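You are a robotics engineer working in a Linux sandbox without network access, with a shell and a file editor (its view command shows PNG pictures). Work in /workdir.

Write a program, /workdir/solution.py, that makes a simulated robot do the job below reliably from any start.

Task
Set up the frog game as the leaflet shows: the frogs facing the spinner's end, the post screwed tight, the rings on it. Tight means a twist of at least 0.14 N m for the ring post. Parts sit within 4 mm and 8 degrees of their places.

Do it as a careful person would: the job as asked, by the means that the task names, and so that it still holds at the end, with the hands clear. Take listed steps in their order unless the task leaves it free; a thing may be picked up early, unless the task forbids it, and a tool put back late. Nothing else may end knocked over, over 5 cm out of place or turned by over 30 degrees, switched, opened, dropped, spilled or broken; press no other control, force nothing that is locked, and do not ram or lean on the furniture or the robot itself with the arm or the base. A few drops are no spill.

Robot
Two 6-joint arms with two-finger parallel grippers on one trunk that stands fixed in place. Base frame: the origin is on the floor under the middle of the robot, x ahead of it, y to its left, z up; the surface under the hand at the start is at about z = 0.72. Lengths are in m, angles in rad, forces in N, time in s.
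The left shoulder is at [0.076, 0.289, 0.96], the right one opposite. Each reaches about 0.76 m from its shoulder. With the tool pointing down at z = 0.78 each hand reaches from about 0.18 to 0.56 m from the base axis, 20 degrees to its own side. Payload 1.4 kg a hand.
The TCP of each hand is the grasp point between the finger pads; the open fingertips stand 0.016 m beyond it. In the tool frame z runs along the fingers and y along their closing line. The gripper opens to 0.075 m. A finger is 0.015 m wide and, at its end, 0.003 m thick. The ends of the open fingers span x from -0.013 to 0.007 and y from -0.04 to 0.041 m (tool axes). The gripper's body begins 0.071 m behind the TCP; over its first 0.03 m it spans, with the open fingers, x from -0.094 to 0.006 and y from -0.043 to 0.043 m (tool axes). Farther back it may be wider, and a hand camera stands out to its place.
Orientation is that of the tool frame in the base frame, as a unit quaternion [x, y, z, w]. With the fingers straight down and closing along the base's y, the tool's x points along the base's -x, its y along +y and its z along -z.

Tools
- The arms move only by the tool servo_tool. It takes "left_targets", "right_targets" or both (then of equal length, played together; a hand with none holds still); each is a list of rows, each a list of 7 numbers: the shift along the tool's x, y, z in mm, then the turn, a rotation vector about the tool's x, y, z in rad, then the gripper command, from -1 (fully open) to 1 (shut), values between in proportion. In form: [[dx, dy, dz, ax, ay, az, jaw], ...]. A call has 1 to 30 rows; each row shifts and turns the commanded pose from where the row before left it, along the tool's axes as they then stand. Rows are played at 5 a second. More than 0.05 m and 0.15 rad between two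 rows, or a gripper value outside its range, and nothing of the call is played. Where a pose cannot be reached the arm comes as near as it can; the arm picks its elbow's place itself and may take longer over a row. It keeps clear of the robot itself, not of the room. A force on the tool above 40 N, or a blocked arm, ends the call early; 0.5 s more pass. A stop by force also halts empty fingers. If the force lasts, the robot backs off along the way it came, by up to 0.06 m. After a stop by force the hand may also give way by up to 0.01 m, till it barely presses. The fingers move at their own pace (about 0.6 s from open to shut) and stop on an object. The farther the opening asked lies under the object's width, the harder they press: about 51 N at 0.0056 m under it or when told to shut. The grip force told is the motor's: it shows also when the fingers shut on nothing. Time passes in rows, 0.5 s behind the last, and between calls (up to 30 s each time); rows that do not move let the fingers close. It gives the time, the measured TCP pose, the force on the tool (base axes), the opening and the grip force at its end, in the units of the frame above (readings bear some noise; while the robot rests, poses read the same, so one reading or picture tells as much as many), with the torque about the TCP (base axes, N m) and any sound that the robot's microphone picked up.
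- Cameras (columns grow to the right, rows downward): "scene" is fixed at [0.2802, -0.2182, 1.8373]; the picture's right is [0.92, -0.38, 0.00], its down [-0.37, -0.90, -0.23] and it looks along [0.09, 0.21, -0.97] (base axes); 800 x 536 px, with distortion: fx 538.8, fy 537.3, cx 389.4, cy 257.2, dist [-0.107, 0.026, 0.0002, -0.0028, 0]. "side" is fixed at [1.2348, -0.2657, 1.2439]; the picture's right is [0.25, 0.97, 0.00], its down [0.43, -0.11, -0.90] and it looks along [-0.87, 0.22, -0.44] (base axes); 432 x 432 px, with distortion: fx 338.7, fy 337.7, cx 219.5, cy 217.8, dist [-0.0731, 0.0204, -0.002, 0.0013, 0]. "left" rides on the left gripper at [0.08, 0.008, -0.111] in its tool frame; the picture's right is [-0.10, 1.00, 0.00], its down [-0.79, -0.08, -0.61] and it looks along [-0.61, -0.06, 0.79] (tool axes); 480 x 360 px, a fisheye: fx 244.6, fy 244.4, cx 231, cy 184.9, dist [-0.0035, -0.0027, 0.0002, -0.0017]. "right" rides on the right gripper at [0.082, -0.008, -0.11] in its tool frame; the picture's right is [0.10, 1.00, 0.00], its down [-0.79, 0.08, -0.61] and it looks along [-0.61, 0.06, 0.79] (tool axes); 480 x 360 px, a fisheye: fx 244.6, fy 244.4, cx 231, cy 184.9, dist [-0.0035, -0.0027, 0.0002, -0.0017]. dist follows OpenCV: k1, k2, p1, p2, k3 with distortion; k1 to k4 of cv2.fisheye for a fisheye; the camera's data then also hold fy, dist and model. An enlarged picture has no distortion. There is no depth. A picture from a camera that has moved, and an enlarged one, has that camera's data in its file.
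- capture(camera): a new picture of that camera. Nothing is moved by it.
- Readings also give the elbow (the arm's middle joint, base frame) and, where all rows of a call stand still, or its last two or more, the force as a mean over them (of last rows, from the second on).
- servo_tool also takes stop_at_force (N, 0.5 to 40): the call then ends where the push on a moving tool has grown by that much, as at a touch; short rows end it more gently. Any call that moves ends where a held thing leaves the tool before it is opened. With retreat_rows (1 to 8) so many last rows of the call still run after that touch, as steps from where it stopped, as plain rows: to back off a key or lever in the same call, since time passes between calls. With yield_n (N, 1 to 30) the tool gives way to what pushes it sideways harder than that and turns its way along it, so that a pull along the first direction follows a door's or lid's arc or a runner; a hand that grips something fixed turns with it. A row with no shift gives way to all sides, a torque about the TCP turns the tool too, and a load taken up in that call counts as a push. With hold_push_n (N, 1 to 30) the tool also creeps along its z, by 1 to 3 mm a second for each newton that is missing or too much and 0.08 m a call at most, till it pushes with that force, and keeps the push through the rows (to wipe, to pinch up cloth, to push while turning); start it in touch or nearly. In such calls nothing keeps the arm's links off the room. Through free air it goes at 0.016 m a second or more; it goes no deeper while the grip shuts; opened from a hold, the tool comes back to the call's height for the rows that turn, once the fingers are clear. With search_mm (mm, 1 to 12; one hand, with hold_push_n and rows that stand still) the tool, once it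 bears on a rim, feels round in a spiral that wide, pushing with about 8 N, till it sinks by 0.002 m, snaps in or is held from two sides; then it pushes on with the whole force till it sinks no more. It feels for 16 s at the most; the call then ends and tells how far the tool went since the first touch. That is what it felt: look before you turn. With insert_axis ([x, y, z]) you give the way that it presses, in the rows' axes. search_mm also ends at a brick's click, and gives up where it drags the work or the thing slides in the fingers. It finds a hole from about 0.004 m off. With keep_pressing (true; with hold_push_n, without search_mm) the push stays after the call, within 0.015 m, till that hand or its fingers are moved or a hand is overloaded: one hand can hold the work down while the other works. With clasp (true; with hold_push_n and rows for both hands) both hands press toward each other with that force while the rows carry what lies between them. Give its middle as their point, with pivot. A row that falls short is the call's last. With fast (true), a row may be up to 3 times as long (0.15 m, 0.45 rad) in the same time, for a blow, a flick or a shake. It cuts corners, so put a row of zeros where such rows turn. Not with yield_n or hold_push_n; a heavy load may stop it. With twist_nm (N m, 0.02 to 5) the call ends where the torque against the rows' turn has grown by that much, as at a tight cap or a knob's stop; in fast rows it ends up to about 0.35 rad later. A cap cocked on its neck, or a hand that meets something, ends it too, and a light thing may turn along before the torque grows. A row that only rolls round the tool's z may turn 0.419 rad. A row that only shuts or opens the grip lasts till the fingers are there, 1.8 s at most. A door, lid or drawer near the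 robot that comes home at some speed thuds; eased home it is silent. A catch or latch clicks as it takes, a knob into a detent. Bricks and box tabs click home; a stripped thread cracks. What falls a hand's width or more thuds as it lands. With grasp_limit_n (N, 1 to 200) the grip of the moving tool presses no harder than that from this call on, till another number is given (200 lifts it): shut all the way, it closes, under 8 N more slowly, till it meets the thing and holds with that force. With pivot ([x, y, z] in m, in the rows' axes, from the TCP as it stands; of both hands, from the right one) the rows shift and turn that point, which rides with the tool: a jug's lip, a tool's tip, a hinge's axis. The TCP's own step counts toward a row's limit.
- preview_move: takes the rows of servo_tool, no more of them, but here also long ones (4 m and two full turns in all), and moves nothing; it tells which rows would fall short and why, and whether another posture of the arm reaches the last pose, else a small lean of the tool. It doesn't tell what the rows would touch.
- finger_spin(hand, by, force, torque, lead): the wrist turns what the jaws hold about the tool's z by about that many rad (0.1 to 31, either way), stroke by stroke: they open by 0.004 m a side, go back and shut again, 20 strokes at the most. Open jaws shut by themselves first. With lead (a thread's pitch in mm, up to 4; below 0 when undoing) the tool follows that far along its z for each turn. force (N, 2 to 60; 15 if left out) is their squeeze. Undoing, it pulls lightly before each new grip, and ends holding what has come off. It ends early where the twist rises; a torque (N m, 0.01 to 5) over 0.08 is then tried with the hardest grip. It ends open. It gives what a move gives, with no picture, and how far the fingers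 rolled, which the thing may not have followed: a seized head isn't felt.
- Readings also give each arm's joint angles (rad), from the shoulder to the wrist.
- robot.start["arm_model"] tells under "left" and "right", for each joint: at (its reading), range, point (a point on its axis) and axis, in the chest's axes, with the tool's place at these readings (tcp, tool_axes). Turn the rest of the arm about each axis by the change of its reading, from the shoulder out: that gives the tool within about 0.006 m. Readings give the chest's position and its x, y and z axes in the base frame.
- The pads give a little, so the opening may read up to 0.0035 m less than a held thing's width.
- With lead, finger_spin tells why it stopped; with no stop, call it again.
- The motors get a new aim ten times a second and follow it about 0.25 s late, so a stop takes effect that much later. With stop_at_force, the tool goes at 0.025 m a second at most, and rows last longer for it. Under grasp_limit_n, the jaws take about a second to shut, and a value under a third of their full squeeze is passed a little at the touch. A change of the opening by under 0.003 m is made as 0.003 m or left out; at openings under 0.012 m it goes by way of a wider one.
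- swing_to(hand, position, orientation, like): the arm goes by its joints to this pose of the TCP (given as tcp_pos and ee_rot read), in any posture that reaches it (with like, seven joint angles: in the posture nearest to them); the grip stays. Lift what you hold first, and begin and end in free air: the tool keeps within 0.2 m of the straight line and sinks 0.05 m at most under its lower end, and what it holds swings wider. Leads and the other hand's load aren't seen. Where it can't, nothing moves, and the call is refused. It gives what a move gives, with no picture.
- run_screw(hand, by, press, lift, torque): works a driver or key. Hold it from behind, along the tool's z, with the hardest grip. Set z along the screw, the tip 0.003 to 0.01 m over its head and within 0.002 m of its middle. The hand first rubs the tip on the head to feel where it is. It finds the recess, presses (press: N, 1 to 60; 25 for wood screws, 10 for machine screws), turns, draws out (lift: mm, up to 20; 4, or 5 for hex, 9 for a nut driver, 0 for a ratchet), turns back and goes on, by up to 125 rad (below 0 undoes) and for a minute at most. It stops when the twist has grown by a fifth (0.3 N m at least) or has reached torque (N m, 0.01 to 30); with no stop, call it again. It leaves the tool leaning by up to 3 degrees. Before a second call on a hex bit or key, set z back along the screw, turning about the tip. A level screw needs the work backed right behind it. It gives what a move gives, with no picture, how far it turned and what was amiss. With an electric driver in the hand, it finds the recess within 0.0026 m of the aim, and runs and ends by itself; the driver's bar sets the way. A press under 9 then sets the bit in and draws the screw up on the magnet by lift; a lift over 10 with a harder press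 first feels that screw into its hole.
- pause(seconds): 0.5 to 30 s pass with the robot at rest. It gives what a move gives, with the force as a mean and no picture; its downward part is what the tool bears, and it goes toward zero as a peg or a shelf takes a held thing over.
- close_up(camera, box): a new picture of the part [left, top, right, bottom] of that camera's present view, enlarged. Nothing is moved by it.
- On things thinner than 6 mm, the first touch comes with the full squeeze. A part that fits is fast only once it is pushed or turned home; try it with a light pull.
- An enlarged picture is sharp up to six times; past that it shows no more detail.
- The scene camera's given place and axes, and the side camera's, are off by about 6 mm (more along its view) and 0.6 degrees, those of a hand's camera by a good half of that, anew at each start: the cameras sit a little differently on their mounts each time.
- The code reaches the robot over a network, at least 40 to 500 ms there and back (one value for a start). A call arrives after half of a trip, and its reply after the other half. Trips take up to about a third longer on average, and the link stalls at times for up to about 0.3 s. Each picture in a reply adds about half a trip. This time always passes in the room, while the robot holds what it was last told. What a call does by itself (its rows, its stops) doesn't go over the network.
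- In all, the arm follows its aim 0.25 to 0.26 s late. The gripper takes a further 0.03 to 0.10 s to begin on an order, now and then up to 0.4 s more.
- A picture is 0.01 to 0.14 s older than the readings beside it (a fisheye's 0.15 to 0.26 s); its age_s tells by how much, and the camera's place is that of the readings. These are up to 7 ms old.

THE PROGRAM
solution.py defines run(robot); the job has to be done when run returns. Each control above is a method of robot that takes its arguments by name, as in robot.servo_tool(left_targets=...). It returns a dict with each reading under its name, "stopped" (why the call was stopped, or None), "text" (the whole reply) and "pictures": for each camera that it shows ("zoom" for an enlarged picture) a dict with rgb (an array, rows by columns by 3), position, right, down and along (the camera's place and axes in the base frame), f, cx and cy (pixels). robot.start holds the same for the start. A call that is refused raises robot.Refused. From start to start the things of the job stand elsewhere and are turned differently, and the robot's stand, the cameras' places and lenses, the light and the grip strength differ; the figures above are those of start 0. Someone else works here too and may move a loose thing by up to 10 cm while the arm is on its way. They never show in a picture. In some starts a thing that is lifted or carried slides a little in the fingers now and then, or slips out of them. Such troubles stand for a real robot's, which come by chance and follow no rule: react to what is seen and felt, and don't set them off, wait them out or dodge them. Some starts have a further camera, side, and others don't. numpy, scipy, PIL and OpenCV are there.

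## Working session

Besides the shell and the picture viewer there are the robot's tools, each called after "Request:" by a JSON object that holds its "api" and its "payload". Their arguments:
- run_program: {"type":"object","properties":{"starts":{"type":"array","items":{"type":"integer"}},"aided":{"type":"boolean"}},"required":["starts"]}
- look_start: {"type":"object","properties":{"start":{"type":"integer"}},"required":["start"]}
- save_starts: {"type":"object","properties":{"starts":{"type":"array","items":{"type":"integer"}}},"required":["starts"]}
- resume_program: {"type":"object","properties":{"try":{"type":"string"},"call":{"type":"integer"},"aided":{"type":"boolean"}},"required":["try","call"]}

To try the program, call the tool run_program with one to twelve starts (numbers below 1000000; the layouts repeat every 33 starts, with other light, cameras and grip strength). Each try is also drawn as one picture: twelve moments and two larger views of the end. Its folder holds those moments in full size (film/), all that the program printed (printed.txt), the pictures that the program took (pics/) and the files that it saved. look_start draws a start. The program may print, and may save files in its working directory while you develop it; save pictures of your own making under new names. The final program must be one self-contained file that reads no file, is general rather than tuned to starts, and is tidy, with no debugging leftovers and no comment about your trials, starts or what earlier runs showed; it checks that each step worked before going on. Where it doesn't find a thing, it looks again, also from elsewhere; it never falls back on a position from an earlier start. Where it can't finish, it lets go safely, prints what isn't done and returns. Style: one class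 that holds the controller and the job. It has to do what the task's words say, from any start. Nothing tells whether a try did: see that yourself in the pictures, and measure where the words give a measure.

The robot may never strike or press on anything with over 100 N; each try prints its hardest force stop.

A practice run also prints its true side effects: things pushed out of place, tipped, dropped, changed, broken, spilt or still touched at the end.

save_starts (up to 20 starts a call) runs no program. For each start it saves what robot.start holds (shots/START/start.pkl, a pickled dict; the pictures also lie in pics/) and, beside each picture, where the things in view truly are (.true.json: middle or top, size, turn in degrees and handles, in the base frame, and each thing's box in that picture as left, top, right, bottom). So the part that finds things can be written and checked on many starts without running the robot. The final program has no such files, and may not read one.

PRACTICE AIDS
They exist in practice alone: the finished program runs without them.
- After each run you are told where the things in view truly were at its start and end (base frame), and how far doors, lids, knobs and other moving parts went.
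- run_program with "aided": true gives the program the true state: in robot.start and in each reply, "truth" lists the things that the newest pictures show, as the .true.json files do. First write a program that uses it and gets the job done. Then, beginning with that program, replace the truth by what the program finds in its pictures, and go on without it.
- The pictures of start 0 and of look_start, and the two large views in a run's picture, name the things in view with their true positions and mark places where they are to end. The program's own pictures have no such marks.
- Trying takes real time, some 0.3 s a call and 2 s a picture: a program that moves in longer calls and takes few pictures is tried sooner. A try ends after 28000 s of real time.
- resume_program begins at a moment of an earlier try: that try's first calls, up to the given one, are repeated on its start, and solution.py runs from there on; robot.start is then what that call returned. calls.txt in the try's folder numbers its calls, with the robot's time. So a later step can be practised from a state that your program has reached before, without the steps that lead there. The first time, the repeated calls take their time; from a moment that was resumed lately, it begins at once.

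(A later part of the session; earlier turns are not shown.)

```bash
cd /workdir; cat src/e_kinds.py
```

```text
# ---------------------------------------------------------------- kinds of parts: symmetry, rests and grips

ROUGH = 5.0       # the cost of a rough grip, which is above that of all others
POST_FOOT = 25.6  # the mean width of the post's six-sided foot in mm


def turns(axis, count):
    return [spin(axis * 2 * np.pi * k / count) for k in range(count)]


def grips(place, closing, width, tilts, down=-Z, floor=None, cost=0.0, spare=16, depth=PAD[2], roll=0):
    """Tool poses that pinch a part at place (mm), tilted about the closing line by degrees toward the camera.

    With floor, the lowest corner of the fingertips is put at that height. spare is the extra opening.
    """
    found = []
    for y, tilt in itertools.product((closing, -closing), tilts):
        axes = np.array([np.cross(y, down), y, down]).T @ turn(-Y * tilt * DEG) @ turn(Z * roll * DEG)
        tcp = np.asarray(place, float) - axes[:, 2] * depth
        if floor is not None:
            tcp[2] = floor - (TIP_CORNERS @ axes[2]).min()
        found.append((pose(tcp * MM, axes), width * MM, min((width + spare) * MM, OPEN), cost, np.zeros(3)))
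    return found


def rough_grips(model, rest, floors, only):
    """Pinches from any side at a resting part, which then settles between the pads: good for fetching it only.

    They take what stands over one of the floors, the lower and the more squarely the better. At the highest of
    several floors the hand may also roll, to lie flatter and reach farther. With only, they suit no other rest.
    """
    ball = unit(np.array(list(itertools.product((-1, -0.4, 0.4, 1), repeat=3))))
    points = np.concatenate([model.corners, model.rows[:, :3]] + [m + ball @ axes.T for m, axes, _ in model.eggs])
    points, found = apply(rest, points) / MM, []
    for k, floor in enumerate(floor for floor in floors if floor < points[:, 2].max() - 9):
        for S, roll in itertools.product(turns(Z, 24)[:12], (0, -30, 30) if k == 2 else (0,)):
            across, along, height = (points @ S[:3, :3]).T
            band = np.flatnonzero((height > floor) & (height < floor + 14))
            ends = [along[band[sign * across[band] > (sign * across[band]).max() - 2]] for sign in (1, -1)]
            near, far = max(end.min() for end in ends), min(end.max() for end in ends)
            middle = np.array([(across[band].min() + across[band].max()) / 2, (near + far) / 2, 0])
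            width = 2 * np.abs(across[height > floor - 2 - abs(roll) / 3] - middle[0]).max()
            cost = ROUGH + k + abs(roll) / 30 + 4 * max(near - far, 0) / width
            tilts = range(54, 71, 4) if roll else (-22, -14, -6, 2, 10, 18, 26, *range(32, 61, 4))
            found += [(inverse(rest) @ T, *more, rest[2, :3] * only) for T, *more, _ in
                      grips(S[:3, :3] @ middle, S[:3, 0], width, tilts, floor=floor, cost=cost,
                            spare=12 + abs(roll) / 4, roll=roll) if width < 64]
    return found


def edge_grips(name, xs):
    """Pinches across the long edges of a board that has fallen flat: good for handing it to the other hand only."""
    model, found = shape(board_pieces(name)), []
    for side, x in itertools.product((1, -1), xs):
        rest = lying(model, side * 90 * X)
        width = model.rows[model.rows[:, 0] < (x + 6) * MM, 2].max() / MM + 0.6
        found += [(inverse(rest) @ T, *more) for T, *more in
                  grips((x, -side * width / 2, 0), Y, width, range(-16, 41, 8), floor=0.8, cost=ROUGH, spare=14)]
    return found


def outside(model, points):
    """How far points lie outside a model's solids, at the least."""
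    return np.maximum.reduceat(points @ model.planes[:, :3].T + model.planes[:, 3], model.starts, axis=1).min(1)


def lying(model, vector):
    """The pose of a model that is turned by a vector in degrees and then laid on the level z = 0."""
    R = turn(vector * DEG)
    lows = [middle @ R[2] - np.linalg.norm(R[2] @ axes) for middle, axes, _ in model.eggs]
    return pose(-Z * min([*lows, *model.corners @ R[2]]), R)


def make_kind(name, model, stuff, holds=(), symmetry=(np.eye(4),), rests=None, falls=(), floors=()):
    """A kind of part. It may be set down in its rests; once it has fallen, it may also lie turned by one of falls.

    Grips in which the hand would run into the part itself are left out.
    """
    hands = [hand_points(hand) for hand in HANDS]
    rests = rests or [shift(z=-model.low[2])]
    holds = [hold for hold in holds if not any(
        np.any(outside(model, apply(hold[0], hand.points + hand.opening * hold[1]))
               < np.where(hand.opening.any(1), -0.8 * MM, 4 * MM)) for hand in hands)]
    falls = [lying(model, fall) for fall in falls]
    holds += [grip for rest in rests[:1] + falls for grip in rough_grips(model, rest, floors, bool(falls))]
    columns = [np.array(column) for column in zip(*holds)] or [()] * 5
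    middle = (model.low + model.high) / 2
    skin = np.r_[model.corners, model.rows[:, :3]]
    skin = skin[np.unique(np.round(skin / (np.ptp(skin, axis=0).max() / 14)), axis=0, return_index=True)[1]]
    sole = model.corners[model.corners[:, 2] < model.low[2] + MM]
    feet = {'spinner': model.corners * X, 'ring': sole * Z}.get(name, sole)
    return Record(name=name, model=model, stuff=stuff, symmetry=np.array(symmetry), rests=rests, middle=middle,
                  falls=falls, skin=skin, feet=feet, face=Y * (name in BOARDS),
                  radius=np.linalg.norm((model.corners - middle)[:, :2], axis=1).max(),
                  **dict(zip(('grips', 'widths', 'openings', 'costs', 'ups'), columns)))


def alike(kind, A, B):
    """Whether a part is turned the same way at two poses, but for its symmetry."""
    return np.einsum('kij,ij->k', (A @ kind.symmetry)[:, :3, :3], B[:3, :3]).max() > 2.99


def resting(kind, T, floor=TABLE, view=None):
    """The pose near T in which a part rests on a level floor; with a view, on the same line of sight."""
    rests = kind.rests + kind.falls
    ups = np.array([rest[2, :3] for rest in rests])
    downs = (T @ kind.symmetry)[:, 2, :3]
    k, r = np.unravel_index(np.argmax(downs @ ups.T), (len(downs), len(ups)))
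    level = spin(Z * heading(T @ kind.symmetry[k] @ inverse(rests[r]))) @ rests[r]
    middle = apply(level, kind.middle)
    place = np.r_[apply(T, kind.middle)[:2], floor + middle[2]]
    return pose((on_level(view, apply(T, kind.middle), place[2]) if view else place) - middle) @ level


def dragged(T, point, way):
    """Where the tray at T goes when one of its points is dragged some way over the table."""
    for _ in range(2):
        place = apply(T, point)
        lever = (place - T[:3, 3]) * (1, 1, 0)
        T = pose(place + way / 2) @ spin(np.cross(lever, way / 2) / (lever @ lever + 0.13 ** 2)) @ pose(-place) @ T
    return T


def make_kinds():
    tilts, steep = range(-30, 81, 8), [s * tilt for s in (1, -1) for tilt in (*range(40, 71, 6), *range(80, 151, 14))]
    tops = {'divider': [(x, 34) for x in range(-75, 76, 25)],
            'side board': [(-52, 30), (-30, 38), (-5, 47), (20, 57), (45, 63)],
            'back board': [(s * x, z) for s in (1, -1) for x, z in ((10, 102), (40, 97), (62, 88), (73, 72))]}
    narrows = {'divider': range(-75, 76, 30), 'side board': (-55, -40, -25, -10, 4), 'back board': ()}
    kinds = [make_kind(name, shape(board_pieces(name)), BOARDS[name][1],
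                       [g for x, z in places for g in grips((x, 0, z), Y, 6, tilts, cost=(x / 90) ** 2)]
                       + edge_grips(name, narrows[name]), turns(Z, 1 if name == 'side board' else 2),
                       falls=(90 * X, -90 * X)) for name, places in tops.items()]
    for name, width, depth in (('large frog', 44, 50), ('small frog', 30, 34)):
        kinds.append(make_kind(name, frog_shape(width, depth), 'brass',
                               grips((0, width / 5, 0), X, width, tilts, floor=6.8, depth=6)
                               + grips((0, 0, 0), Y, depth, tilts, floor=6, cost=1.5)
                               + grips((0, width / 6, 12), X, width, steep, cost=3)
                               + grips((0, -width / 5, 6), X, width, steep, cost=3.5, depth=11)
                               + grips((0, 0, 6), Y, depth, steep, cost=3, depth=11),
                               falls=(100 * Y, -100 * Y, 90 * X, -106 * X, -122 * X),
                               floors=(6.8, 12 + width / 5, 12 + width / 2)))
    kinds += [
        make_kind('leg', shape(leg_pieces()), 'wood',
                  [g for axis in (X, Y) for g in grips((0, 0, 56), axis, 18, tilts)]
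                  + [g for axis in (X, Y) for z in (15, 40, 65)
                     for g in grips((0, 0, z), axis, 18, steep, cost=3, spare=12)],
                  turns(Z, 4), [np.eye(4), at(0, 0, 9) @ spin(Y * 90 * DEG)]),
        make_kind('spinner', spinner_shape(), 'steel', grips((0, 0, 0), X, 54, range(0, 360, 10), spare=14),
                  [a @ b for a in turns(X, 4) for b in turns(Z, 2)], floors=[3]),
        make_kind('ring', ring_shape(), 'brass',
                  [g for S in turns(Z, 24)[:12]
                   for g in grips((0, 0, 0), S[:3, 0], 29, (*range(-24, 33, 8), 38, 43, 47, 50), floor=0.8)],
                  turns(Z, 24)),
        make_kind('post', post_shape(), 'steel',
                  [g for S in turns(Z, 24)[:12]
                   for z, cost, spare, depth in ((26, 0, 16, 12.5), (48, 0, 16, 12.5), (26, ROUGH, 9, 14.3))
                   for g in grips((0, 0, z), S[:3, 0], 12, range(-140, 141, 10), cost=cost, spare=spare, depth=depth)]
                  + [g for S in turns(Z, 24) for g in grips((0, 0, 31.5), Z, 63, [0], S[:3, 0], cost=2.5, depth=12.5)]
                  + [g for S, cost in zip(turns(Z, 12), (3, 4.9) * 3)
                     for g in grips((0, 0, 0), S[:3, 0], POST_FOOT, (*range(-34, 3, 6), 33, 39, 45, 51),
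                                    floor=5, cost=cost, spare=8)],
                  turns(Z, 6), [at(0, 0, 13.6) @ spin(Y * 97.5 * DEG), np.eye(4)], floors=[2.5]),
        make_kind('deck', deck_shape(), 'green', grips((0, -48, 11), X, 45, tilts)),
        make_kind('tray', tray_shape(), 'wood',
                  [g for x in (-116, 116) for y in (-48, 0, 48) for g in grips((x, y, 26), X, 8, tilts)]
                  + [g for x in (-66, 0, 66) for g in grips((x, -96, 26), Y, 8, tilts)], rests=[shift(z=2 * MM)]),
        make_kind('stand', stand_shape(), 'pale'),
        make_kind('rack', shape(rack_pieces()), 'pale'),
        make_kind('full rack', shape(rack_pieces() + [p for row in RACKED for p in board_pieces(*row, 6)]), 'pale'),
        make_kind('leg rack', shape(leg_rack_pieces()), 'pale', symmetry=turns(Z, 2)),
        make_kind('full leg rack', shape(leg_rack_pieces() + [p for x in LEG_SLOTS for p in leg_pieces(x, 5)]), 'pale')]
    return {kind.name: kind for kind in kinds}


# ---------------------------------------------------------------- the leaflet, and how each part goes in

DECK = at(0, 0, 91)
SMALL_PARTS = ('post', 'large frog', 'small frog', 'spinner', 'ring')

# The leaflet's steps: the part, what it goes on, and its place there.
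STEPS = ([('divider', 'tray', at(x, 0, 8, 90)) for x in (-32, 32)]
         + [('leg', 'tray', at(x, y, 8)) for x, y in CORNERS]
         + [('post', 'tray', at(*STUD)), ('deck', 'tray', DECK), ('large frog', 'deck', at(0, 36, 0))]
         + [('small frog', 'deck', at(x, 40, 0)) for x in (-60, 60)]
         + [('spinner', 'deck', at(0, -48, 18.4)), ('back board', 'deck', at(0, 85, 0))]
         + [('side board', 'deck', at(x, 0, 0, 90)) for x in (-103, 103)]
         + [('ring', 'tray', at(*STUD + Z * (13.4 + 9 * k))) for k in range(4)])

STROKE = 1.0               # the least turn in rad that a grip on the post's shaft has to allow
SNUG, TIGHT = 0.055, 0.38  # N m over the twist that is felt while the post runs free
REGRIP, EASY = 2.5, 3.8    # the cost of setting a part down for a new grip, and that of a step that needs no help
HOVER = 35 * MM            # how far a hand rises over a grip
LET_GO = 10 * MM           # how much the jaws open to let go
STANDOFF = shift(z=-0.17)  # where a hand stands before or after a handover

# How a part enters its socket: the depth and half of its foot in mm, its lean along x and y and its skew in degrees.
ENTRIES = {'divider': (28, (91, 3), (1.6, 20), 0.7), 'back board': (20, (85, 3), (1.8, 20), 0.7),
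           'side board': (12, (65, 3), (2.2, 20), 0.9), 'leg': (28, (9, 9), (9, 8), 0),
           'large frog': (6, (22, 25), (4, 3), 0), 'small frog': (6, (15, 17), (6, 4), 0)}

# How a part is lowered: the height in mm at which it meets its mate, the push in N, and the stir along x and y.
LOWERINGS = {'post': (11, 1.3, (1.3, 1.3)), 'deck': (15, 1.6, (1.6, 1.6)), 'spinner': (19, 0.7, (0.9, 0.4)),
             'ring': (16, 0.7, (0.7, 0.7))}


# ---------------------------------------------------------------- heights over the table

CELL = 2 * MM
MAP_LOW, MAP_SIZE = np.array([0.0, -0.8]), np.array([500, 800])
BERTHS = (2 * MM, 5 * MM, 11 * MM)


def relief(model, T):
    """The top of a model at T: the first map cell under it and the heights from there on."""
    corners = apply(T, model.corners)
    first = np.clip(((corners[:, :2].min(0) - MAP_LOW) / CELL).astype(int) - 1, 0, MAP_SIZE - 1)
    last = np.clip(((corners[:, :2].max(0) - MAP_LOW) / CELL).astype(int) + 2, first + 1, MAP_SIZE)
    grid = np.stack(np.meshgrid(*map(np.arange, first, last), indexing='ij'), -1)
    back = inverse(T)
    feet = apply(back, np.c_[(grid.reshape(-1, 2) + 0.5) * CELL + MAP_LOW, np.zeros(grid.size // 2)])
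    up = back[:3, 2]
    rate = model.planes[:, :3] @ up + 1e-9
    cut = -(feet @ model.planes[:, :3].T + model.planes[:, 3] - 0.3 * MM) / rate
    enter = np.maximum.reduceat(np.where(rate < 0, cut, 0), model.starts, axis=1)
    leave = np.minimum.reduceat(np.where(rate > 0, cut, 2), model.starts, axis=1)
    top = np.where(enter < leave, leave, 0).max(1)
    for middle, axes, _ in model.eggs:
        p, d = np.linalg.solve(axes, (feet - middle).T).T, np.linalg.solve(axes, up)
        root = (p @ d) ** 2 - (d @ d) * (np.sum(p * p, 1) - 1)
        top = np.maximum(top, np.where(root > 0, (np.sqrt(np.abs(root)) - p @ d) / (d @ d), 0))
    return first, top.reshape(grid.shape[:2]).astype(np.float32)


def height_maps(reliefs, floor=TABLE):
    """Heights of all things, widened by each of the BERTHS."""
    heights = np.full(MAP_SIZE, floor, np.float32)
    for (i, j), top in reliefs:
        part = heights[i:i + top.shape[0], j:j + top.shape[1]]
        np.maximum(part, top, out=part)
    sizes = [2 * int(round(berth / CELL + 0.01)) + 1 for berth in BERTHS]
    return [cv2.dilate(heights, cv2.getStructuringElement(cv2.MORPH_ELLIPSE, (n, n))) for n in sizes]


def headroom(maps, points):
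    """How far points lie over each of the height maps."""
    cells = np.clip(((points[..., :2] - MAP_LOW) / CELL).astype(int), 0, MAP_SIZE - 1)
    index = cells[..., 0] * MAP_SIZE[1] + cells[..., 1]
    return np.array([points[..., 2] - heights.ravel()[index] for heights in maps])
```

```bash
cd /workdir; cat src/g_look.py
```

```text
    # ------------------------------------------------------------ looking

    def shoot(self, arm, points):
        """An enlarged picture of these points, by an arm's camera or, with no arm, by the scene camera."""
        name = arm.hand if arm else 'scene'
        camera = self.tool(arm) @ arm.mount if arm else self.scene
        reply = self.robot.close_up(camera=name, box=zoom_box(self.lenses[name], apply(inverse(camera), points)))
        return make_view(reply['pictures']['zoom'], camera)

    def add(self, name, T, lost=False, rack=None):
        """Takes a thing, and the name of its rack, into the books; a lost one is first looked for at T."""
        kind = self.kinds[name]
        self.things.append(Record(kind=kind, T=T, first=T, lost=lost, fallen=False, placed=name == 'tray', rack=rack,
                                  relief=None, wear={hand: np.zeros(len(kind.grips)) for hand in HANDS}))
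        return self.things[-1]

    def standing(self, without=()):
        """The things whose places are known and that no hand holds."""
        without = [id(thing) for thing in (*without, *[arm.held for arm in self.arms])]
        return [thing for thing in self.things if not thing.lost and id(thing) not in without]

    def missing(self):
        return [thing for thing in self.things if thing.lost]

    def fingers(self, arm):
        return fingers_shape(round(max(arm.width, 0) / MM * 2) / 2), self.tool(arm)

    def screens(self, arm, without=()):
        """All that may hide something from a camera."""
        found = [(thing.kind.model, thing.T) for thing in self.standing(without)]
        for one in self.arms if arm else ():
            if one is arm or not one.parked:
                found.append(self.fingers(one))
                if one.held and not any(one.held is thing for thing in without):
                    found.append((one.held.kind.model, self.tool(one) @ one.grip))
        return found

    def update(self, thing, seen, about):
        """Shifts and turns a thing on its level to where a point of it was seen; the game or a rack moves as one."""
        before, after = apply(thing.T, about), apply(seen, about)
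        change = shift(*after[:2]) @ spin(Z * turn_of(seen @ thing.T.T)[2]) @ shift(*-before[:2])
        game = thing.placed and (thing is self.tray or thing is self.deck)
        for other in self.things:
            if other is thing or (game and other.placed) or (thing.rack and other.rack == thing.rack):
                other.T = change @ other.T

    def locate(self, arm, view, thing, reach):
        """Fits a standing thing: where it is thought to be or, if that suits less well, within reach of there."""
        kind = thing.kind
        screens = self.screens(arm, [thing])
        height, tilt = (0.8, 0.3) if thing.placed else (1.5, 0.8)
        step = 1.0 if kind.name == 'ring' else np.degrees(0.005 / kind.radius)
        trust = spread((3, 3, height), (tilt, tilt, step / 2))
        fit = refine(view, kind.model, thing.T, thing.T, in_frame(trust, thing.T), screens)
        if fit.support < 0.88:
            count = int(min(reach / 0.008, 180 / step))
            guesses = turned(thing.T, step * np.arange(-count, count + 1), kind.middle)
            moved = hunt(view, kind.model, guesses, reach, trust, screens, step)
            fit = moved if moved.support > fit.support + 0.02 else fit
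        fit.good = fit.support > KNOWN and fit.count > 25
        self.note('locate ' + kind.name, view, kind.model, fit, screens, off=gap(thing.T, fit.T) / ([MM] * 3 + [DEG] * 3))
        return fit

    def see_base(self, arm, view, base):
        """The pose at which an arm sees the tray or the deck, or None; the deck stands in for a tray that it hides."""
        shown = base
        if self.deck.placed and len(seen_edges(view, base.kind.model, base.T, self.screens(arm, [base])).uv) < 120:
            shown = self.deck
        fit = self.locate(arm, view, shown, 0.015)
        return fit.T @ inverse(shown.T) @ base.T if fit.good else None

    def lose(self, thing):
        thing.lost = True
        raise RuntimeError(f'the {thing.kind.name} is not seen where it was')

    def find_large(self, view, name, middle, height, yaw, model=None, without=()):
        """Finds a large thing in the scene camera's overview: first about where it is looked for, then all over."""
        model, screens = model or self.kinds[name].model, self.screens(None, without)
        for places, angles in (([(0, -0.1), (0, 0.1)], np.arange(-25, 26, 5)),
                               (itertools.product((-0.12, 0.12), (-0.45, -0.15, 0.15, 0.45)), np.arange(0, 360, 5))):
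            guesses = [T for place in places for T in turned(pose((*np.add(middle, place), height)), yaw + angles)]
            fit = hunt(view, model, guesses, 0.17, spread((30, 30, 8), (0.6, 0.6, 8)), screens, 5)
            if fit.support > 0.42:
                close = self.shoot(None, around(apply(fit.T, model.corners), 0.03))
                fit = refine(close, model, fit.T, fit.T, spread((10, 10, 8), (0.6, 0.6, 2)), screens)
                if fit.support > 0.55:
                    return upright(pose(on_level(close, fit.T[:3, 3], height), fit.T[:3, :3]))
        raise RuntimeError(f'the {name} was not found')

    def overview(self):
        for arm in self.arms:
            self.park(arm)
        return self.shoot(None, np.array(list(itertools.product((0.22, 0.7), (-0.45, 0.58), [TABLE]))))

    def survey(self):
        """Finds the tray, the deck and the two racks with what stands in them."""
        view = self.overview()
        self.tray = self.add('tray', self.find_large(view, 'tray', (0.48, 0.05), TABLE + 2 * MM, -90))
        self.home, middle = self.tray.T, self.tray.T[:2, 3]
        T = self.find_large(view, 'deck', middle + (0, 0.3), TABLE + 30 * MM, -90)
        self.deck = self.add('deck', T, rack='stand')
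        self.add('stand', T, rack='stand')
        T = self.find_large(view, 'full rack', middle + (0.05, -0.25), TABLE, 0)
        for name, y, z in [('rack', 0, 0)] + [(name, y, 6) for name, y in RACKED]:
            self.add(name, T @ at(0, y, z), rack='rack')
        T = self.find_large(view, 'full leg rack', middle + (-0.15, 0.27), TABLE, -90)
        for name, x, z in [('leg rack', 0, 0)] + [('leg', x, 5) for x in LEG_SLOTS]:
            self.add(name, T @ at(x, 0, z), rack='leg rack')
        for name in (name for name, _, _ in STEPS if name in SMALL_PARTS):
            self.add(name, pose((*middle - (0.05, 0.27), TABLE)), lost=True)

    def find_moved(self, group):
        """Finds a large thing anew, or a rack with what stands in it; gives whether it has moved."""
        first, old = group[0], group[0].T
        model = first.kind.model if len(group) == 1 else shape(
            [block(apply(inverse(old) @ thing.T, hull) / MM, thing.kind.stuff, pitch=3)
             for thing in group for hull in thing.kind.model.hulls[:None if thing is first else 1]])
        T = self.find_large(self.overview(), first.kind.name, old[:2, 3], old[2, 3], heading(old) / DEG, model,
                            [thing for thing in self.things if thing.placed and first.placed] + group)
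        self.update(first, T, np.zeros(3))
        return np.abs(apply(T, model.corners) - apply(old, model.corners)).max() > 0.015

    def find_again(self, thing):
        """Looks for a lost thing: where it was, from another side, then round about."""
        skin = apply(thing.T, thing.kind.skin)
        arm = self.go_and_see(skin, max(0.24, 2 * thing.kind.radius), [arm for arm in self.arms if not arm.held],
                              avoid=[(self.tool(arm) @ arm.mount)[:3, 3] for arm in self.arms],
                              face=thing.T[:3, :3] @ thing.kind.face)
        if arm:
            view = self.shoot(arm, around(skin, 0.11))
            fit = self.locate(arm, view, thing, 0.03)
            if fit.good and not self.overlaps(thing.kind, fit.T, [t for t in self.things if t.placed and thing.placed]):
                self.update(thing, fit.T, thing.kind.middle)
                thing.lost = False
                return
        if thing is self.tray or thing is self.deck:
            self.find_moved([self.deck if self.deck.placed else thing])
            thing.lost = False
            return
        if thing.rack and self.find_moved([other for other in self.things if other.rack == thing.rack]):
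            thing.lost = False
            return
        thing.placed, thing.rack, thing.fallen = False, None, True
        if arm:
            self.spot(view, self.screens(arm))
            self.in_vain.append(skin.mean(0)[:2])
        if thing.lost:
            self.search_scene(thing.T[:2, 3])
            self.search_by_hand(thing.T[:2, 3])

    def spot(self, view, screens):
        """Finds the lost things that a picture shows loose on the table; it is wary where a hand has looked in vain."""
        for stuff in sorted({thing.kind.stuff for thing in self.missing()}):
            radii = [thing.kind.radius for thing in self.missing() if thing.kind.stuff == stuff]
            for ray in seeds(view, stuff, max(min(radii), 0.018), screens)[:4 + len(radii)]:
                place = on_level(view, view.camera[:3, 3] + ray, TABLE)
                best, least = None, KNOWN + 0.07 * sum(np.linalg.norm(old - place[:2]) < 0.05 for old in self.in_vain)
                for thing in {thing.kind.name: thing for thing in self.missing()}.values():
                    kind = thing.kind
                    if kind.stuff == stuff and (best is None or best[1].support < 0.68):
                        fit = self.fit_on_table(view, kind, kind.rests + kind.falls * thing.fallen, ray, screens)
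                        if fit.share > 0.45 and fit.support > least + 0.3 * (1 - fit.share) and (
                                best is None or fit.support > best[1].support):
                            best = thing, fit
                if best and not self.overlaps(best[0].kind, best[1].T):
                    thing, fit = best
                    thing.T, thing.lost = resting(thing.kind, fit.T, view=view), False
                    screens = screens + [(thing.kind.model, thing.T)]
                    self.note('spot ' + thing.kind.name, view, thing.kind.model, fit, at=thing.T[:3, 3] / MM)

    def overlaps(self, kind, T, without=()):
        """Whether a thing at T would take up the room of one that is known."""
        core = apply(T, kind.middle + 0.6 * (kind.skin - kind.middle))
        return any(np.mean(outside(model, apply(inverse(U), core)) < -0.8 * MM) > 0.15
                   for model, U in self.screens(None, without))

    def fit_on_table(self, view, kind, rests, ray, screens):
        """The best fit of a kind, in any of these rests and turned any way, about where a ray meets the table."""
        fits = []
        for rest in rests:
            middle = apply(rest, kind.middle)
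            place = on_level(view, view.camera[:3, 3] + ray, TABLE + middle[2])
            if not framed(view, place, 0.02):
                return NO_FIT
            period = next((a for a in (15, 60, 90, 180) if alike(kind, rest, spin(Z * a * DEG) @ rest)), 360)
            step = period / np.ceil(period * DEG * kind.radius / 0.007)
            guesses = turned(pose(place - middle) @ rest, np.arange(0, period, step), kind.middle)
            fits.append(hunt(view, kind.model, guesses, 0.02, spread((10, 10, 4), (1.5, 1.5, 10)), screens, step))
        return max(fits, key=lambda fit: fit.support)

    def open_spots(self, focus):
        """Spots all over the free part of the table, and how far each is from the focus."""
        xs, ys = np.arange(0.2, 0.77, 0.02), np.arange(-0.56, 0.6, 0.02)
        spots = np.array(list(itertools.product(xs, ys, [TABLE + 0.01])))
        spots = spots[headroom(self.maps(), spots)[2] > 0]
        return spots, np.linalg.norm(spots[:, :2] - focus, axis=1)

    def search_scene(self, focus):
        """Looks for the lost things by the scene camera, from the focus outward."""
        for arm in self.arms:
            self.park(arm)
        spots, far = self.open_spots(focus)
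        left = np.ones(len(spots), bool)
        while self.missing() and np.count_nonzero(left & (far < 0.36)) > 8:
            middle = spots[left & (np.linalg.norm(spots - spots[left][np.argmin(far[left])], axis=1) < 0.2)].mean(0)
            view = self.shoot(None, around(middle, 0.17))
            self.note('search', view)
            self.spot(view, self.screens(None))
            left &= ~framed(view, spots, 0.035) & (np.linalg.norm(spots - middle, axis=1) > 0.1)

    def search_by_hand(self, focus):
        """The same by the hands' cameras, first where the scene camera cannot see."""
        spots, far = self.open_spots(focus)
        for left in (~self.in_sight(spots, self.scene[:3, 3]) & (far < 0.45), np.ones(len(spots), bool)):
            for _ in range(6):
                if self.missing() and left.any():
                    crowd = (np.linalg.norm(spots[left, None] - spots[left], axis=2) < 0.07).sum(1)
                    middle = spots[left][np.argmax(crowd * (1 - far[left]))]
                    left = left & (np.linalg.norm(spots - middle, axis=1) > 0.05)
                    arm = self.go_and_see(around(middle, 0.04), 0.28)
                    if arm:
                        view = self.shoot(arm, around(middle, 0.15))
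                        self.note('search', view)
                        self.spot(view, self.screens(arm))
                        left &= ~(framed(view, spots, 0.035) & self.in_sight(spots, view.camera[:3, 3]))

    def in_sight(self, points, eye, without=(), more=()):
        seen = np.ones(len(points), bool)
        for model, T in (*self.screens(None, without), *more):
            seen &= ~hidden(model, apply(inverse(T), points), apply(inverse(T), eye), 2 * MM)
        return seen

    def go_and_see(self, points, distance, arms=None, without=(), avoid=(), face=np.zeros(3), beside=None):
        """Takes a hand's camera to where it sees most of these points, and a face with that normal; gives that arm.

        The other arm makes way, unless it is given as beside: then this one keeps to its own side and looks from
        lower down, past that hand.
        """
        options, hands = [], [self.fingers(beside)] if beside else []
        for arm in arms or self.arms:
            tools, joints = self.viewpoints(arm, points.mean(0), (distance, 1.25 * distance), low=bool(beside))
            sights = tools[:, :3, :3] @ SIGHT
            costs = (0.3 * np.abs(joints - arm.q).max(1) + 3 * np.abs(sights[:, 2] + (0.6 if beside else 1))
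                     + 0.5 * arm.parked + 10 * np.maximum(0.5 - np.abs(sights @ face), 0))
            if beside:
                reach = SIDE[arm.hand] * (tools[:, 1, :3] @ arm.body.points.T + tools[:, 1, 3:])
                taken = SIDE[arm.hand] * np.r_[apply(self.tool(beside), beside.body.points), points][:, 1]
                costs[(reach.min(1) < taken.max() + 0.045) | (np.abs(sights @ face) < 0.48)] = np.inf
            for k in np.argsort(costs)[:min(60, np.isfinite(costs).sum()):2]:
                eye = (tools[k] @ arm.mount)[:3, 3]
                unseen = 1 - self.in_sight(points, eye, without, hands).mean()
                again = sum(np.linalg.norm(eye - old) < 0.08 for old in avoid)
                if unseen < 0.7 or not beside:
                    options.append((costs[k] + 6 * unseen + 3 * again, len(options), arm, tools[k]))
        if options:
            _, _, arm, tool = min(options)
            if not beside:
                self.take_over(arm)
            self.travel(arm, tool)
            return arm

    def viewpoints(self, arm, point, distances, margin=0.03, sight=SIGHT, low=False):
        """Tool poses in free air from which a line of sight of the arm's camera meets a point, and their joints."""
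        toward = point - arm_base(arm.hand)
        swing = turn(Z * np.arctan2(toward[1], toward[0]))
        tools = []
        for tilt, lean, roll in itertools.product(range(0, 61, 15), (-24, 0, 24), range(-100, 101, 25)):
            axes = swing @ turn(-Y * tilt * DEG) @ turn(X * lean * DEG) @ turn(Z * roll * DEG) @ DOWN
            tools += [pose(point - axes @ (arm.mount[:3, 3] + distance * sight), axes) for distance in distances]
        tools = np.array(tools)
        q, room = self.joints(arm, tools)
        good = (room > 0.12) & ((tools[:, :3, :3] @ sight)[:, 2] < (-0.35 if low else -0.6))
        good[good] = self.clearance(arm, tools[good], self.maps(), OPEN)[2] > margin
        return tools[good], q[good]

    def fit_mount(self, arm):
        """Finds how the hand's camera truly sits, from where it sees the fingers."""
        model, tool = self.fingers(arm)
        view = self.shoot(arm, apply(tool, around(model.rows[:, :3], 0.008)))
        fits = [hunt(view, model, [pose(view.camera[:3, 2] * depth * MM) @ tool], 6 * MM, spread(3, 0.4), level=False)
                for depth in (-6, -3, 0, 3, 6)]
        fit = max(fits, key=lambda fit: fit.support)
        self.note('mount', view, model, fit, at=(inverse(fit.T) @ view.camera)[:3, 3] / MM)
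        if fit.support > arm.mount_support:
            arm.mount, arm.mount_support = inverse(fit.T) @ view.camera, fit.support

    def solve_errors(self, arm, sightings):
        """Fits the joints' offsets and the pose of the arm's base to camera poses; gives each sighting's misfit."""
        errors = np.zeros(11)
        for _ in range(5):
            arm.offsets = errors[:6]
            arm.base = pose(arm_base(arm.hand) + errors[6:9], turn(np.r_[errors[9:], 0])) @ pose(-arm_base(arm.hand))
            info = np.diag(1 / np.repeat((0.06, 0.015, 0.015), (6, 3, 2)) ** 2)
            pull, misfits = -info @ errors, []
            for q, camera in sightings:
                tool, seen = self.tool(arm, q), camera @ inverse(arm.mount)
                miss = np.r_[(seen - tool)[:3, 3], turn_of(seen @ tool.T)] / SIGHTING
                J = error_slopes(arm.hand, q + arm.offsets)
                info, pull = info + J.T @ J, pull + J.T @ miss
                misfits.append(np.linalg.norm(miss))
            errors = errors + np.linalg.solve(info, pull)
        return info, misfits

    def calibrate(self, arm):
        """Finds the errors of an arm's readings by looking at the tray from several sides."""
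        self.take_over(arm)
        tray, sightings, tried = self.tray, [], []
        middle = apply(tray.T, (0, 0, 20 * MM))
        while len(tried) < 12:
            info, misfits = self.solve_errors(arm, sightings)
            if len(sightings) >= 5:
                self.note('misfits', m=np.array(misfits), off=arm.offsets * 1e3, base=gap(np.eye(4), arm.base) * 1e3)
                if max(misfits) < 5 and arm.mount_support > 0.55:
                    return
                del sightings[int(np.argmax(misfits))]
                continue
            for_mount = bool(sightings) and arm.mount_support < 0.85
            if for_mount:
                tools, joints = self.viewpoints(arm, middle - 12 * MM * Z, (0.23, 0.26), sight=unit(-arm.mount[:3, 3]))
            else:
                tools, joints = self.viewpoints(arm, middle, (0.25, 0.3), 0.03 if sightings else 0.05)
            gains = [np.linalg.slogdet(info + J.T @ J)[1] - 0.6 * np.abs(q - arm.q).max()
                     - 9 * sum(np.abs(q - old).max() < 0.3 for old in tried)
                     for q in joints for J in [error_slopes(arm.hand, q)]]
            best = int(np.argmax(gains))
            tried.append(joints[best])
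            self.travel(arm, tools[best], 52 * MM)
            if for_mount:
                self.fit_mount(arm)
            view = self.shoot(arm, apply(tray.T, tray.kind.model.corners))
            away = unit(middle - view.camera[:3, 3])
            guesses = [pose(away * depth * MM) @ T for depth in range(-24, 25, 12)
                       for T in turned(tray.T, range(-8, 9, 4))]
            fit = hunt(view, tray.kind.model, guesses, 0.06, spread(20, 4), self.screens(arm, [tray]), 4, level=False)
            self.note('cal', view, tray.kind.model, fit)
            if fit.support > 0.72 and fit.share > 0.25:
                sightings.append((arm.q, tray.T @ inverse(fit.T) @ view.camera))
        raise RuntimeError(f'the {arm.hand} arm could not be calibrated')
```

```bash
cd /workdir; cat src/f_control.py; cat dev/hooks.py; cat dev/p3.py; cat w/ck.py
```

```text
class FrogGame:
    """The controller and the job."""

    def __init__(self, robot):
        self.robot = robot
        self.kinds = make_kinds()
        self.lenses = robot.start['pictures']
        self.scene = camera_told(self.lenses['scene'])
        self.arms = [self.make_arm(hand) for hand in HANDS]
        self.things, self.in_vain = [], []
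        self.reply = self.tray = self.deck = self.home = self.mat = None
        self.plate = relief(trunk_shape(), np.eye(4))
        self.guard = height_maps([relief(trunk_shape(), shift(x=-2 * MM, z=10 * MM))], 0.0)
        self.read(robot.start)
        for arm in self.arms:
            self.resync(arm)

    # ------------------------------------------------------------ the arms

    def make_arm(self, hand):
        """The state of an arm. Its joints are commanded to their aim plus bias (sag), slack (friction) and load."""
        mount = inverse(pose_read(self.robot.start, hand)) @ camera_told(self.lenses[hand])
        return Record(hand=hand, body=hand_points(hand), mount=mount, mount_support=0.0, offsets=np.zeros(6),
                      base=np.eye(4), bias=np.zeros(6), slack=np.zeros(6), load=np.zeros(6), opening=OPEN, held=None,
                      parked=False, failures=0)

    def read(self, reply):
        self.reply = reply
        for arm in self.arms:
            if arm.hand + '_tcp_pos' in reply:
                arm.q = ((joints_read(reply, arm.hand) + arm_joints(arm.hand, pose_read(reply, arm.hand))[0]) / 2
                         - BACKLASH * np.clip((arm.slack + arm.load) / PLAY, -1, 1))
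                arm.width, arm.twist = reply[arm.hand + '_gripper_width'], reply[arm.hand + '_moment'][2]
        return reply

    def resync(self, arm):
        """Takes the arm's command to stand where the arm is."""
        arm.aim, arm.slack, arm.load, arm.push = arm.q, np.zeros(6), np.zeros(6), np.zeros(6)
        arm.command = arm_chain(arm.hand, arm.q + arm.bias)[0]

    def tool(self, arm, q=None):
        """The true pose of the tool, as far as the arm is calibrated."""
        return arm.base @ arm_chain(arm.hand, (arm.q if q is None else q) + arm.offsets)[0]

    def joints(self, arm, T):
        return arm_joints(arm.hand, inverse(arm.base) @ T, arm.offsets)

    def rows(self, arm, aims, loads, openings):
        """Rows that take the joints through aims, leading by their friction and by the loads they are to bear."""
        rows = []
        for q, load, opening in zip(aims, loads, openings):
            arm.slack = np.clip(arm.slack + 10 * (q + load - arm.aim - arm.load), -PLAY, PLAY)
            command = arm_chain(arm.hand, q + arm.bias + arm.slack + load)[0]
            start, count = arm.command, max(1, int(np.ceil(row_length(arm.command, command) / 1.1)))
            for k in range(count):
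                step = gap(arm.command, blend(start, command, (k + 1) / count))
                arm.command = nudge(arm.command, step)
                rows.append([float(v) for v in (*step[:3] / MM, *step[3:], np.clip(1 - 2 * opening / OPEN, -1, 1))])
            arm.aim, arm.load, arm.opening = q, load, opening
        return rows

    def play(self, arm, aims, loads=None, openings=None):
        loads = np.zeros((len(aims), 6)) if loads is None else loads
        openings = np.broadcast_to(arm.opening if openings is None else openings, len(aims))
        self.send(arm, self.rows(arm, aims, loads, openings))

    def send(self, arm, rows):
        arm.parked = False
        for first in range(0, len(rows), 30):
            reply = self.read(self.robot.servo_tool(**{arm.hand + '_targets': rows[first:first + 30]}))
            if reply['stopped'] or 'out of reach' in reply['text']:
                outward = unit((self.tool(arm)[:3, 3] - arm_base(arm.hand)) * (1, 1, 0))
                self.anchor(arm, 0.03 * outward * ("robot's body" in reply['text']))
                raise RuntimeError(f"the {arm.hand} arm was stopped: {reply['stopped'] or 'out of reach'}")
        if self.slipped(arm):
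            raise RuntimeError(f'the {arm.held.kind.name} has slipped')

    def anchor(self, arm, step):
        """Commands an arm outright to where it is, or to a step from there, so that its command is known again."""
        self.resync(arm)
        goal = pose(step) @ arm.command
        with contextlib.suppress(self.robot.Refused):
            self.read(self.robot.swing_to(hand=arm.hand, position=goal[:3, 3].tolist(),
                                          orientation=Rotation.from_matrix(goal[:3, :3]).as_quat().tolist(),
                                          like=list(self.reply[arm.hand + '_joint angles'])))
            arm.aim, arm.command = arm.q, goal

    def slipped(self, arm):
        return arm.held is not None and arm.opening == 0 and arm.width < arm.least_width

    def learn(self, arm):
        """After a move through free air: puts what the joints missed down to their load, unless it is too much."""
        off = (self.tool(arm) - self.tool(arm, arm.aim))[:3, 3]
        if off[2] > 0.015 or np.linalg.norm(off) > 0.028:
            self.anchor(arm, np.maximum(0.025 * unit(off), (-1, -1, 0.01)))
            raise RuntimeError(f'the {arm.hand} hand has met something')
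        miss = arm.aim - arm.q
        bias = np.clip(arm.bias + miss - 0.7 * np.clip(miss, -0.005, 0.005), -0.06, 0.06)
        arm.slack = np.clip(arm.slack + miss - (bias - arm.bias), -PLAY, PLAY)
        arm.aim, arm.bias = arm.q, bias

    def follow(self, arm, path, speed=1.0, opening=None, free=True):
        """Moves along a path of joint angles from the present aim on; speed is in longest rows, for all or each."""
        path = np.array([arm.aim, *path])
        tools = [arm_chain(arm.hand, q)[0] for q in path]
        way = np.cumsum(np.r_[0, np.array([row_length(a, b) + 1e-9 for a, b in zip(tools, tools[1:])]) / speed])
        ends = paced(way[-1])
        self.play(arm, np.array([np.interp(ends, way, column) for column in path.T]).T, openings=opening)
        if free:
            self.learn(arm)

    def line(self, arm, *goals):
        """The joint path along straight lines through tool poses."""
        tools, start = [], self.tool(arm, arm.aim)
        for goal in goals:
            count = int(3 * row_length(start, goal)) + 1
            tools += [pose(start[:3, 3] + (goal - start)[:3, 3] * share, blend(start, goal, share)[:3, :3])
                      for share in np.arange(1, count + 1) / count]
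            start = goal
        path, room = self.joints(arm, np.array(tools))
        if room.min() < -0.04:
            raise RuntimeError(f'the {arm.hand} arm cannot reach along its way')
        return path

    def glide(self, arm, *goals, **how):
        self.follow(arm, self.line(arm, *goals), **how)

    def settle(self, arm, goal, within):
        """Brings the tool to a pose in free air, to within so many metres."""
        for _ in range(4):
            miss = gap(self.tool(arm), goal)
            if np.linalg.norm(miss[:3]) + 0.04 * np.linalg.norm(miss[3:]) < within:
                return
            self.glide(arm, goal, speed=0.5)

    def jaws(self, arm, opening):
        arm.opening = opening
        self.send(arm, [[0.0] * 6 + [float(1 - 2 * opening / OPEN)]])

    def press(self, arm, *stages):
        """Takes the held part through stages: a pose, the wrench that it is to exert there, and a count of rows."""
        aims, loads = [], []
        start, back = self.tool(arm, arm.aim) @ arm.grip, inverse(arm.grip)
        for goal, push, count in stages:
            push = np.kron(np.eye(2), goal[:3, :3]) @ push
            for share in np.arange(1, count + 1) / count:
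                T = blend(start, goal, share)
                aims.append(self.joints(arm, T @ back)[0])
                slopes = arm_slopes(arm.hand, aims[-1] + arm.offsets, apply(inverse(arm.base), T[:3, 3]))
                loads.append(slopes.T @ (arm.push + share * (push - arm.push)) / STIFFNESS)
            start, arm.push = goal, push
        self.play(arm, aims, loads)

    def give(self, arm, tool, point):
        """How far a point that rides on the tool yields for each newton (base axes)."""
        slopes = arm_slopes(arm.hand, self.joints(arm, tool)[0] + arm.offsets, apply(inverse(arm.base), point))[:3]
        return slopes / STIFFNESS @ slopes.T

    def relax(self, arm, opening=None):
        """Takes all push off the arm where it stands, and then sets its jaws."""
        arm.aim, arm.slack, arm.load, arm.push = arm.q, np.zeros(6), np.zeros(6), np.zeros(6)
        self.play(arm, [arm.q] * 2, openings=[arm.opening, arm.opening if opening is None else opening])

    def maps(self, without=(), more=()):
        """Height maps of all that stands or last stood on the table, of the robot's own trunk and of more reliefs."""
        for thing in self.standing(without):
            if thing.relief is None or np.abs(gap(thing.relief[0], thing.T)).max() > 0.001:
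                thing.relief = thing.T, relief(thing.kind.model, thing.T)
        last_seen = [thing for thing in self.missing() if thing.relief]
        return height_maps([self.plate, *more] + [thing.relief[1] for thing in self.standing(without) + last_seen])

    def clearance(self, arm, tools, maps, openings=None, load=None):
        """The least room under the hand at each tool pose, for each berth; load are more points that ride along.

        The robot guards its trunk by its readings, so near the trunk the hand also needs room where it is read to be.
        """
        openings = np.broadcast_to(arm.opening if openings is None else openings, len(tools))
        points, margin = arm.body.points + arm.body.opening * openings[:, None, None], arm.body.margin
        if load is not None:
            points = np.concatenate([points, np.broadcast_to(load, (len(tools), *load.shape))], 1)
            margin = np.r_[margin, np.zeros(len(load))]
        placed = points @ tools[:, :3, :3].transpose(0, 2, 1) + tools[:, None, :3, 3]
        room = (headroom(maps, placed) - margin).min(-1)
        near = np.flatnonzero(((placed[..., 0] < 0.2) & (placed[..., 2] < 0.92)).any(1) & (room[0] > 0))
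        for k, q in zip(near, self.joints(arm, tools[near])[0]):
            as_read = apply(arm_chain(arm.hand, q)[0], points[k])
            room[:, k] = np.minimum(room[:, k], headroom(self.guard, as_read).min(-1))
        return room

    def travel(self, arm, goal, opening=None):
        """Takes the tool to a far pose: up out of the things, over them by the joints, and down."""
        maps = self.maps()
        load = apply(arm.grip, arm.held.kind.skin) if arm.held else None
        widest = max(arm.opening, opening or 0)

        def room_along(path):
            return self.clearance(arm, np.array([self.tool(arm, q) for q in path]), maps, widest, load)[2]

        def detours(q):
            """Free ways to stay at q, or to lift or unfold the arm from there."""
            low, high = np.minimum(JOINT_LOW + (0, 0.1, 0.45, 0, 0, 0), q), np.maximum(JOINT_HIGH - 0.1, q)
            ways = [np.linspace(q, np.clip(q + count * np.array(step), low, high), count + 1) for count in (2, 4, 8, 14)
                    for step in ((0, -0.035, 0, 0.035, 0, 0), (0, 0, -0.04, 0.04, 0, 0))]
            return [q[None]] + [way for way in ways for room in [room_along(way)] if room.min() >= min(room[0], 0.012)]

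        def ascents(T):
            """Ways from a tool pose straight up, just out of the things or higher, and then on by a detour."""
            path, room = self.joints(arm, np.array([shift(z=z) @ T for z in np.arange(0, 0.2, 0.008)]))
            top = np.argmax(np.r_[room[1:], -1] < min(room[0], 0.03))
            out = np.argmax(np.r_[room_along(path)[:top], 1] > 0.015)
            return [np.r_[path[:end], way] for end in {out, (2 * out + top) // 3, (out + 2 * top) // 3, top}
                    for way in detours(path[end])]

        best, path = -np.inf, None
        pairs = itertools.product(ascents(self.tool(arm, arm.aim)), ascents(goal))
        for up, down in sorted(pairs, key=lambda pair: sum(map(len, pair))):
            steps = np.arange(int(np.abs(down[-1] - up[-1]).max() / 0.04) + 4)
            over = np.linspace(up[-1], down[-1], len(steps))
            spare = (room_along(over) - np.minimum(0.012 + 0.012 * np.minimum(steps, steps[::-1]), 0.03)).min()
            if spare > best:
                best, path = spare, np.r_[up, over, down[::-1]]
            if spare >= 0:
                break
        if best < 0: self.note('tight way', spare=best / MM)
        self.follow(arm, path, np.interp(room_along(path), (0.005, 0.03), (0.4, 1.0)), opening)

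    def park(self, arm):
        if not arm.parked:
            side = SIDE[arm.hand]
            self.travel(arm, pose((0.15, 0.53 * side, 1.02), turn(Z * side * 1.2) @ turn(-Y * 0.3) @ DOWN))
            arm.parked = True

    def other(self, arm):
        return self.arms[arm is self.arms[0]]

    def take_over(self, arm):
        """Makes way for an arm."""
        self.park(self.other(arm))

import pickle as _pickle, time as _time
np.set_printoptions(precision=2,suppress=True,linewidth=170)
LOG=[]
class Spy:
    def __init__(s,robot): s.r=robot; s.start=robot.start; s.Refused=robot.Refused; s.n=0; s.game=None; s.clock=robot.start.get('clock',0)
    def __getattr__(s,name):
        f=getattr(s.r,name)
        def g(**kw):
            r=f(**kw); s.n+=1;
            if r.get('stopped') or 'ound' in r.get('text',''):trace(f'[{s.n}] REPLY',r.get('stopped'),[l for l in r['text'].split(chr(10)) if 'ound' in l][:2])
            s.clock=r.get('clock',s.clock)
            LOG.append(dict(n=s.n,call=name,kw=kw,reply={k:v for k,v in r.items() if k!='pictures'},
                 arms={a.hand:{k:getattr(a,k,None) for k in('aim','bias','slack','command','offsets','base','mount')} for a in s.game.arms} if s.game else None))
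            return r
        return g
def _draw(view,model,T,screens=(),s=1.5,img=None,col=None):
    im=cv2.resize(view.rgb[...,::-1],None,fx=s,fy=s,interpolation=cv2.INTER_CUBIC) if img is None else img
    e=seen_edges(view,model,T,screens)
    for uv,n,k in zip(e.uv,e.normal,e.kind):
        q=(uv+0.5)*s-0.5;t=n[::-1]*[1,-1]*0.8
        cv2.line(im,tuple(np.round((q-t)*16).astype(int)),tuple(np.round((q+t)*16).astype(int)),col or ((255,0,255) if k else (255,255,0)),1,cv2.LINE_AA,4)
    return im
_trace=open('trace.txt','w')
def trace(*a):
    print(*a,file=_trace,flush=True)
def _note(self,tag,view=None,model=None,fit=None,screens=(),**more):
    n=self.robot.n
    text=' '.join(f'{k}={np.round(v,2) if isinstance(v,(float,np.ndarray)) else v}' for k,v in more.items())
    if fit is not None:text=f'sup={fit.support:.2f} n={fit.count} sh={fit.share:.2f} '+text
    trace(f"[{n} {self.reply['clock']:.0f}s] {tag} {text}")
    if view is not None and fit is None:
        cv2.imwrite(f'v{n:04d}.jpg',view.rgb[...,::-1])
        _pickle.dump(dict(rgb=view.rgb,f=view.f,centre=view.centre,camera=view.camera,T=None,things=[(t.kind.name,t.T) for t in self.things if not t.lost],
            arms={a.hand:(self.tool(a),a.width) for a in self.arms}),open(f'v{n:04d}.pkl','wb'))
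    elif view is not None:
        view.drawn=_draw(view,model,fit.T,screens,img=getattr(view,'drawn',None))
        cv2.imwrite(f'v{n:04d}.jpg',view.drawn)
        _pickle.dump(dict(rgb=view.rgb,f=view.f,centre=view.centre,camera=view.camera,T=fit.T,things=[(t.kind.name,t.T) for t in self.things if not t.lost],
            arms={a.hand:(self.tool(a),a.width) for a in self.arms}),open(f'v{n:04d}.pkl','wb'))
FrogGame.note=_note
import glob as _glob, io as _io, os as _os, traceback as _tb
class _P(_pickle.Pickler):
    def persistent_id(s,o):
        return s.ids.get(id(o))
class _U(_pickle.Unpickler):
    def persistent_load(s,k): return s.kinds[k]
def checkpoint(g,tag):
    st={k:v for k,v in vars(g).items() if k not in('robot','kinds')};st['reply']={k:v for k,v in g.reply.items() if k!='pictures'}
    with open(f"ck_{g.robot.n:04d}_{tag}_{g.robot.clock:.2f}.pkl",'wb') as f:
        p=_P(f);p.ids={id(k):n for n,k in g.kinds.items()};p.dump((g.robot.n,tag,st))
    _pickle.dump(LOG,open('log.pkl','wb'));trace(f'== checkpoint {tag} call {g.robot.n} cpu {_time.process_time():.0f}')
def begin(robot):
    spy=Spy(robot);clock=robot.start.get('clock',0)
    if clock>0:
        s=_os.getcwd().split('_start')[-1].split('_')[0]
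        f=min(sorted(_glob.glob(f'/workdir/runs/*_start{s}/ck_*.pkl'))[::-1],key=lambda f:abs(float(f[:-4].split('_')[-1])-clock))
        assert abs(float(f[:-4].split('_')[-1])-clock)<4.0,(f,clock)
        g=FrogGame.__new__(FrogGame);g.robot=spy;g.kinds=make_kinds()
        u=_U(open(f,'rb'));u.kinds=g.kinds;spy.n,tag,st=u.load();vars(g).update(st);spy.game=g;trace('resumed',f);g.plate=relief(trunk_shape(),np.eye(4));g.guard=height_maps([relief(trunk_shape(),shift(x=-2*MM,z=10*MM))],0.0)
        for a in g.arms:a.failures=0
        for a in g.arms:a.push=getattr(a,'push',np.zeros(6))
        for t in g.things:t.first=getattr(t,"first",t.T);t.relief=None;t.fallen=getattr(t,'fallen',False);t.lost=getattr(t,'lost',False);t.wear={h:np.zeros(len(t.kind.grips)) for h in HANDS}
        for t in g.things:
            if not hasattr(t,'rack'):t.rack=None if t.placed else {'divider':'rack','side board':'rack','back board':'rack','rack':'rack','leg':'leg rack','leg rack':'leg rack','deck':'stand','stand':'stand'}.get(t.kind.name)
        if abs(g.tray.T[2,3]-TABLE)<0.001:
            for t in g.things:
                if t.placed:t.T=shift(z=0.002)@t.T
            for a in g.arms:a.base=shift(z=0.002)@a.base
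        return g,tag
    g=FrogGame(spy);spy.game=g
    return g,None
_mv=make_view
def make_view(picture,camera=None):
    v=_mv(picture,camera_told(picture) if camera is None else camera);v.rgb=np.ascontiguousarray(picture['rgb'],np.uint8);return v
STOP=19
def run(robot):
    g,tag=begin(robot)
    try:
        if tag is None:g.prepare();tag=-1;checkpoint(g,-1)
        if tag==-1:g.persist(g.place_tray);tag=0;checkpoint(g,0)
        for k in range(tag,STOP):
            g.complete(STEPS[k]);checkpoint(g,k+1)
        print('DONE')
    except Exception as e:
        print('FAILED',e);trace(_tb.format_exc())
    finally:_pickle.dump(LOG,open('log.pkl','wb'))
    try:
        g.persist(g.retire)
        g.note('end',g.overview())
    except Exception as e:trace(_tb.format_exc())
"""load a checkpoint offline"""
import sys,os,pickle,glob
import numpy as np
def load(f,mod='solution'):
    sys.path.insert(0,'/workdir')
    cwd=os.getcwd();os.makedirs('/tmp/ck',exist_ok=True);os.chdir('/tmp/ck')
    S=__import__(mod);os.chdir(cwd)
    g=S.FrogGame.__new__(S.FrogGame);g.kinds=S.make_kinds()
    u=S._U(open(f,'rb'));u.kinds=g.kinds;n,tag,st=u.load();vars(g).update(st);g.plate=S.relief(S.trunk_shape(),np.eye(4))
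    g.guard=S.height_maps([S.relief(S.trunk_shape(),S.shift(x=-0.002,z=0.010))],0.0)
    for t in g.things:t.relief=None;t.wear={h:np.zeros(len(t.kind.grips)) for h in S.HANDS}
    if abs(g.tray.T[2,3]-S.TABLE)<0.001:
        for t in g.things:
            if t.placed:t.T=S.shift(z=0.002)@t.T
        for a in g.arms:a.base=S.shift(z=0.002)@a.base
    g.note=lambda *a,**k:None
    return S,g
```

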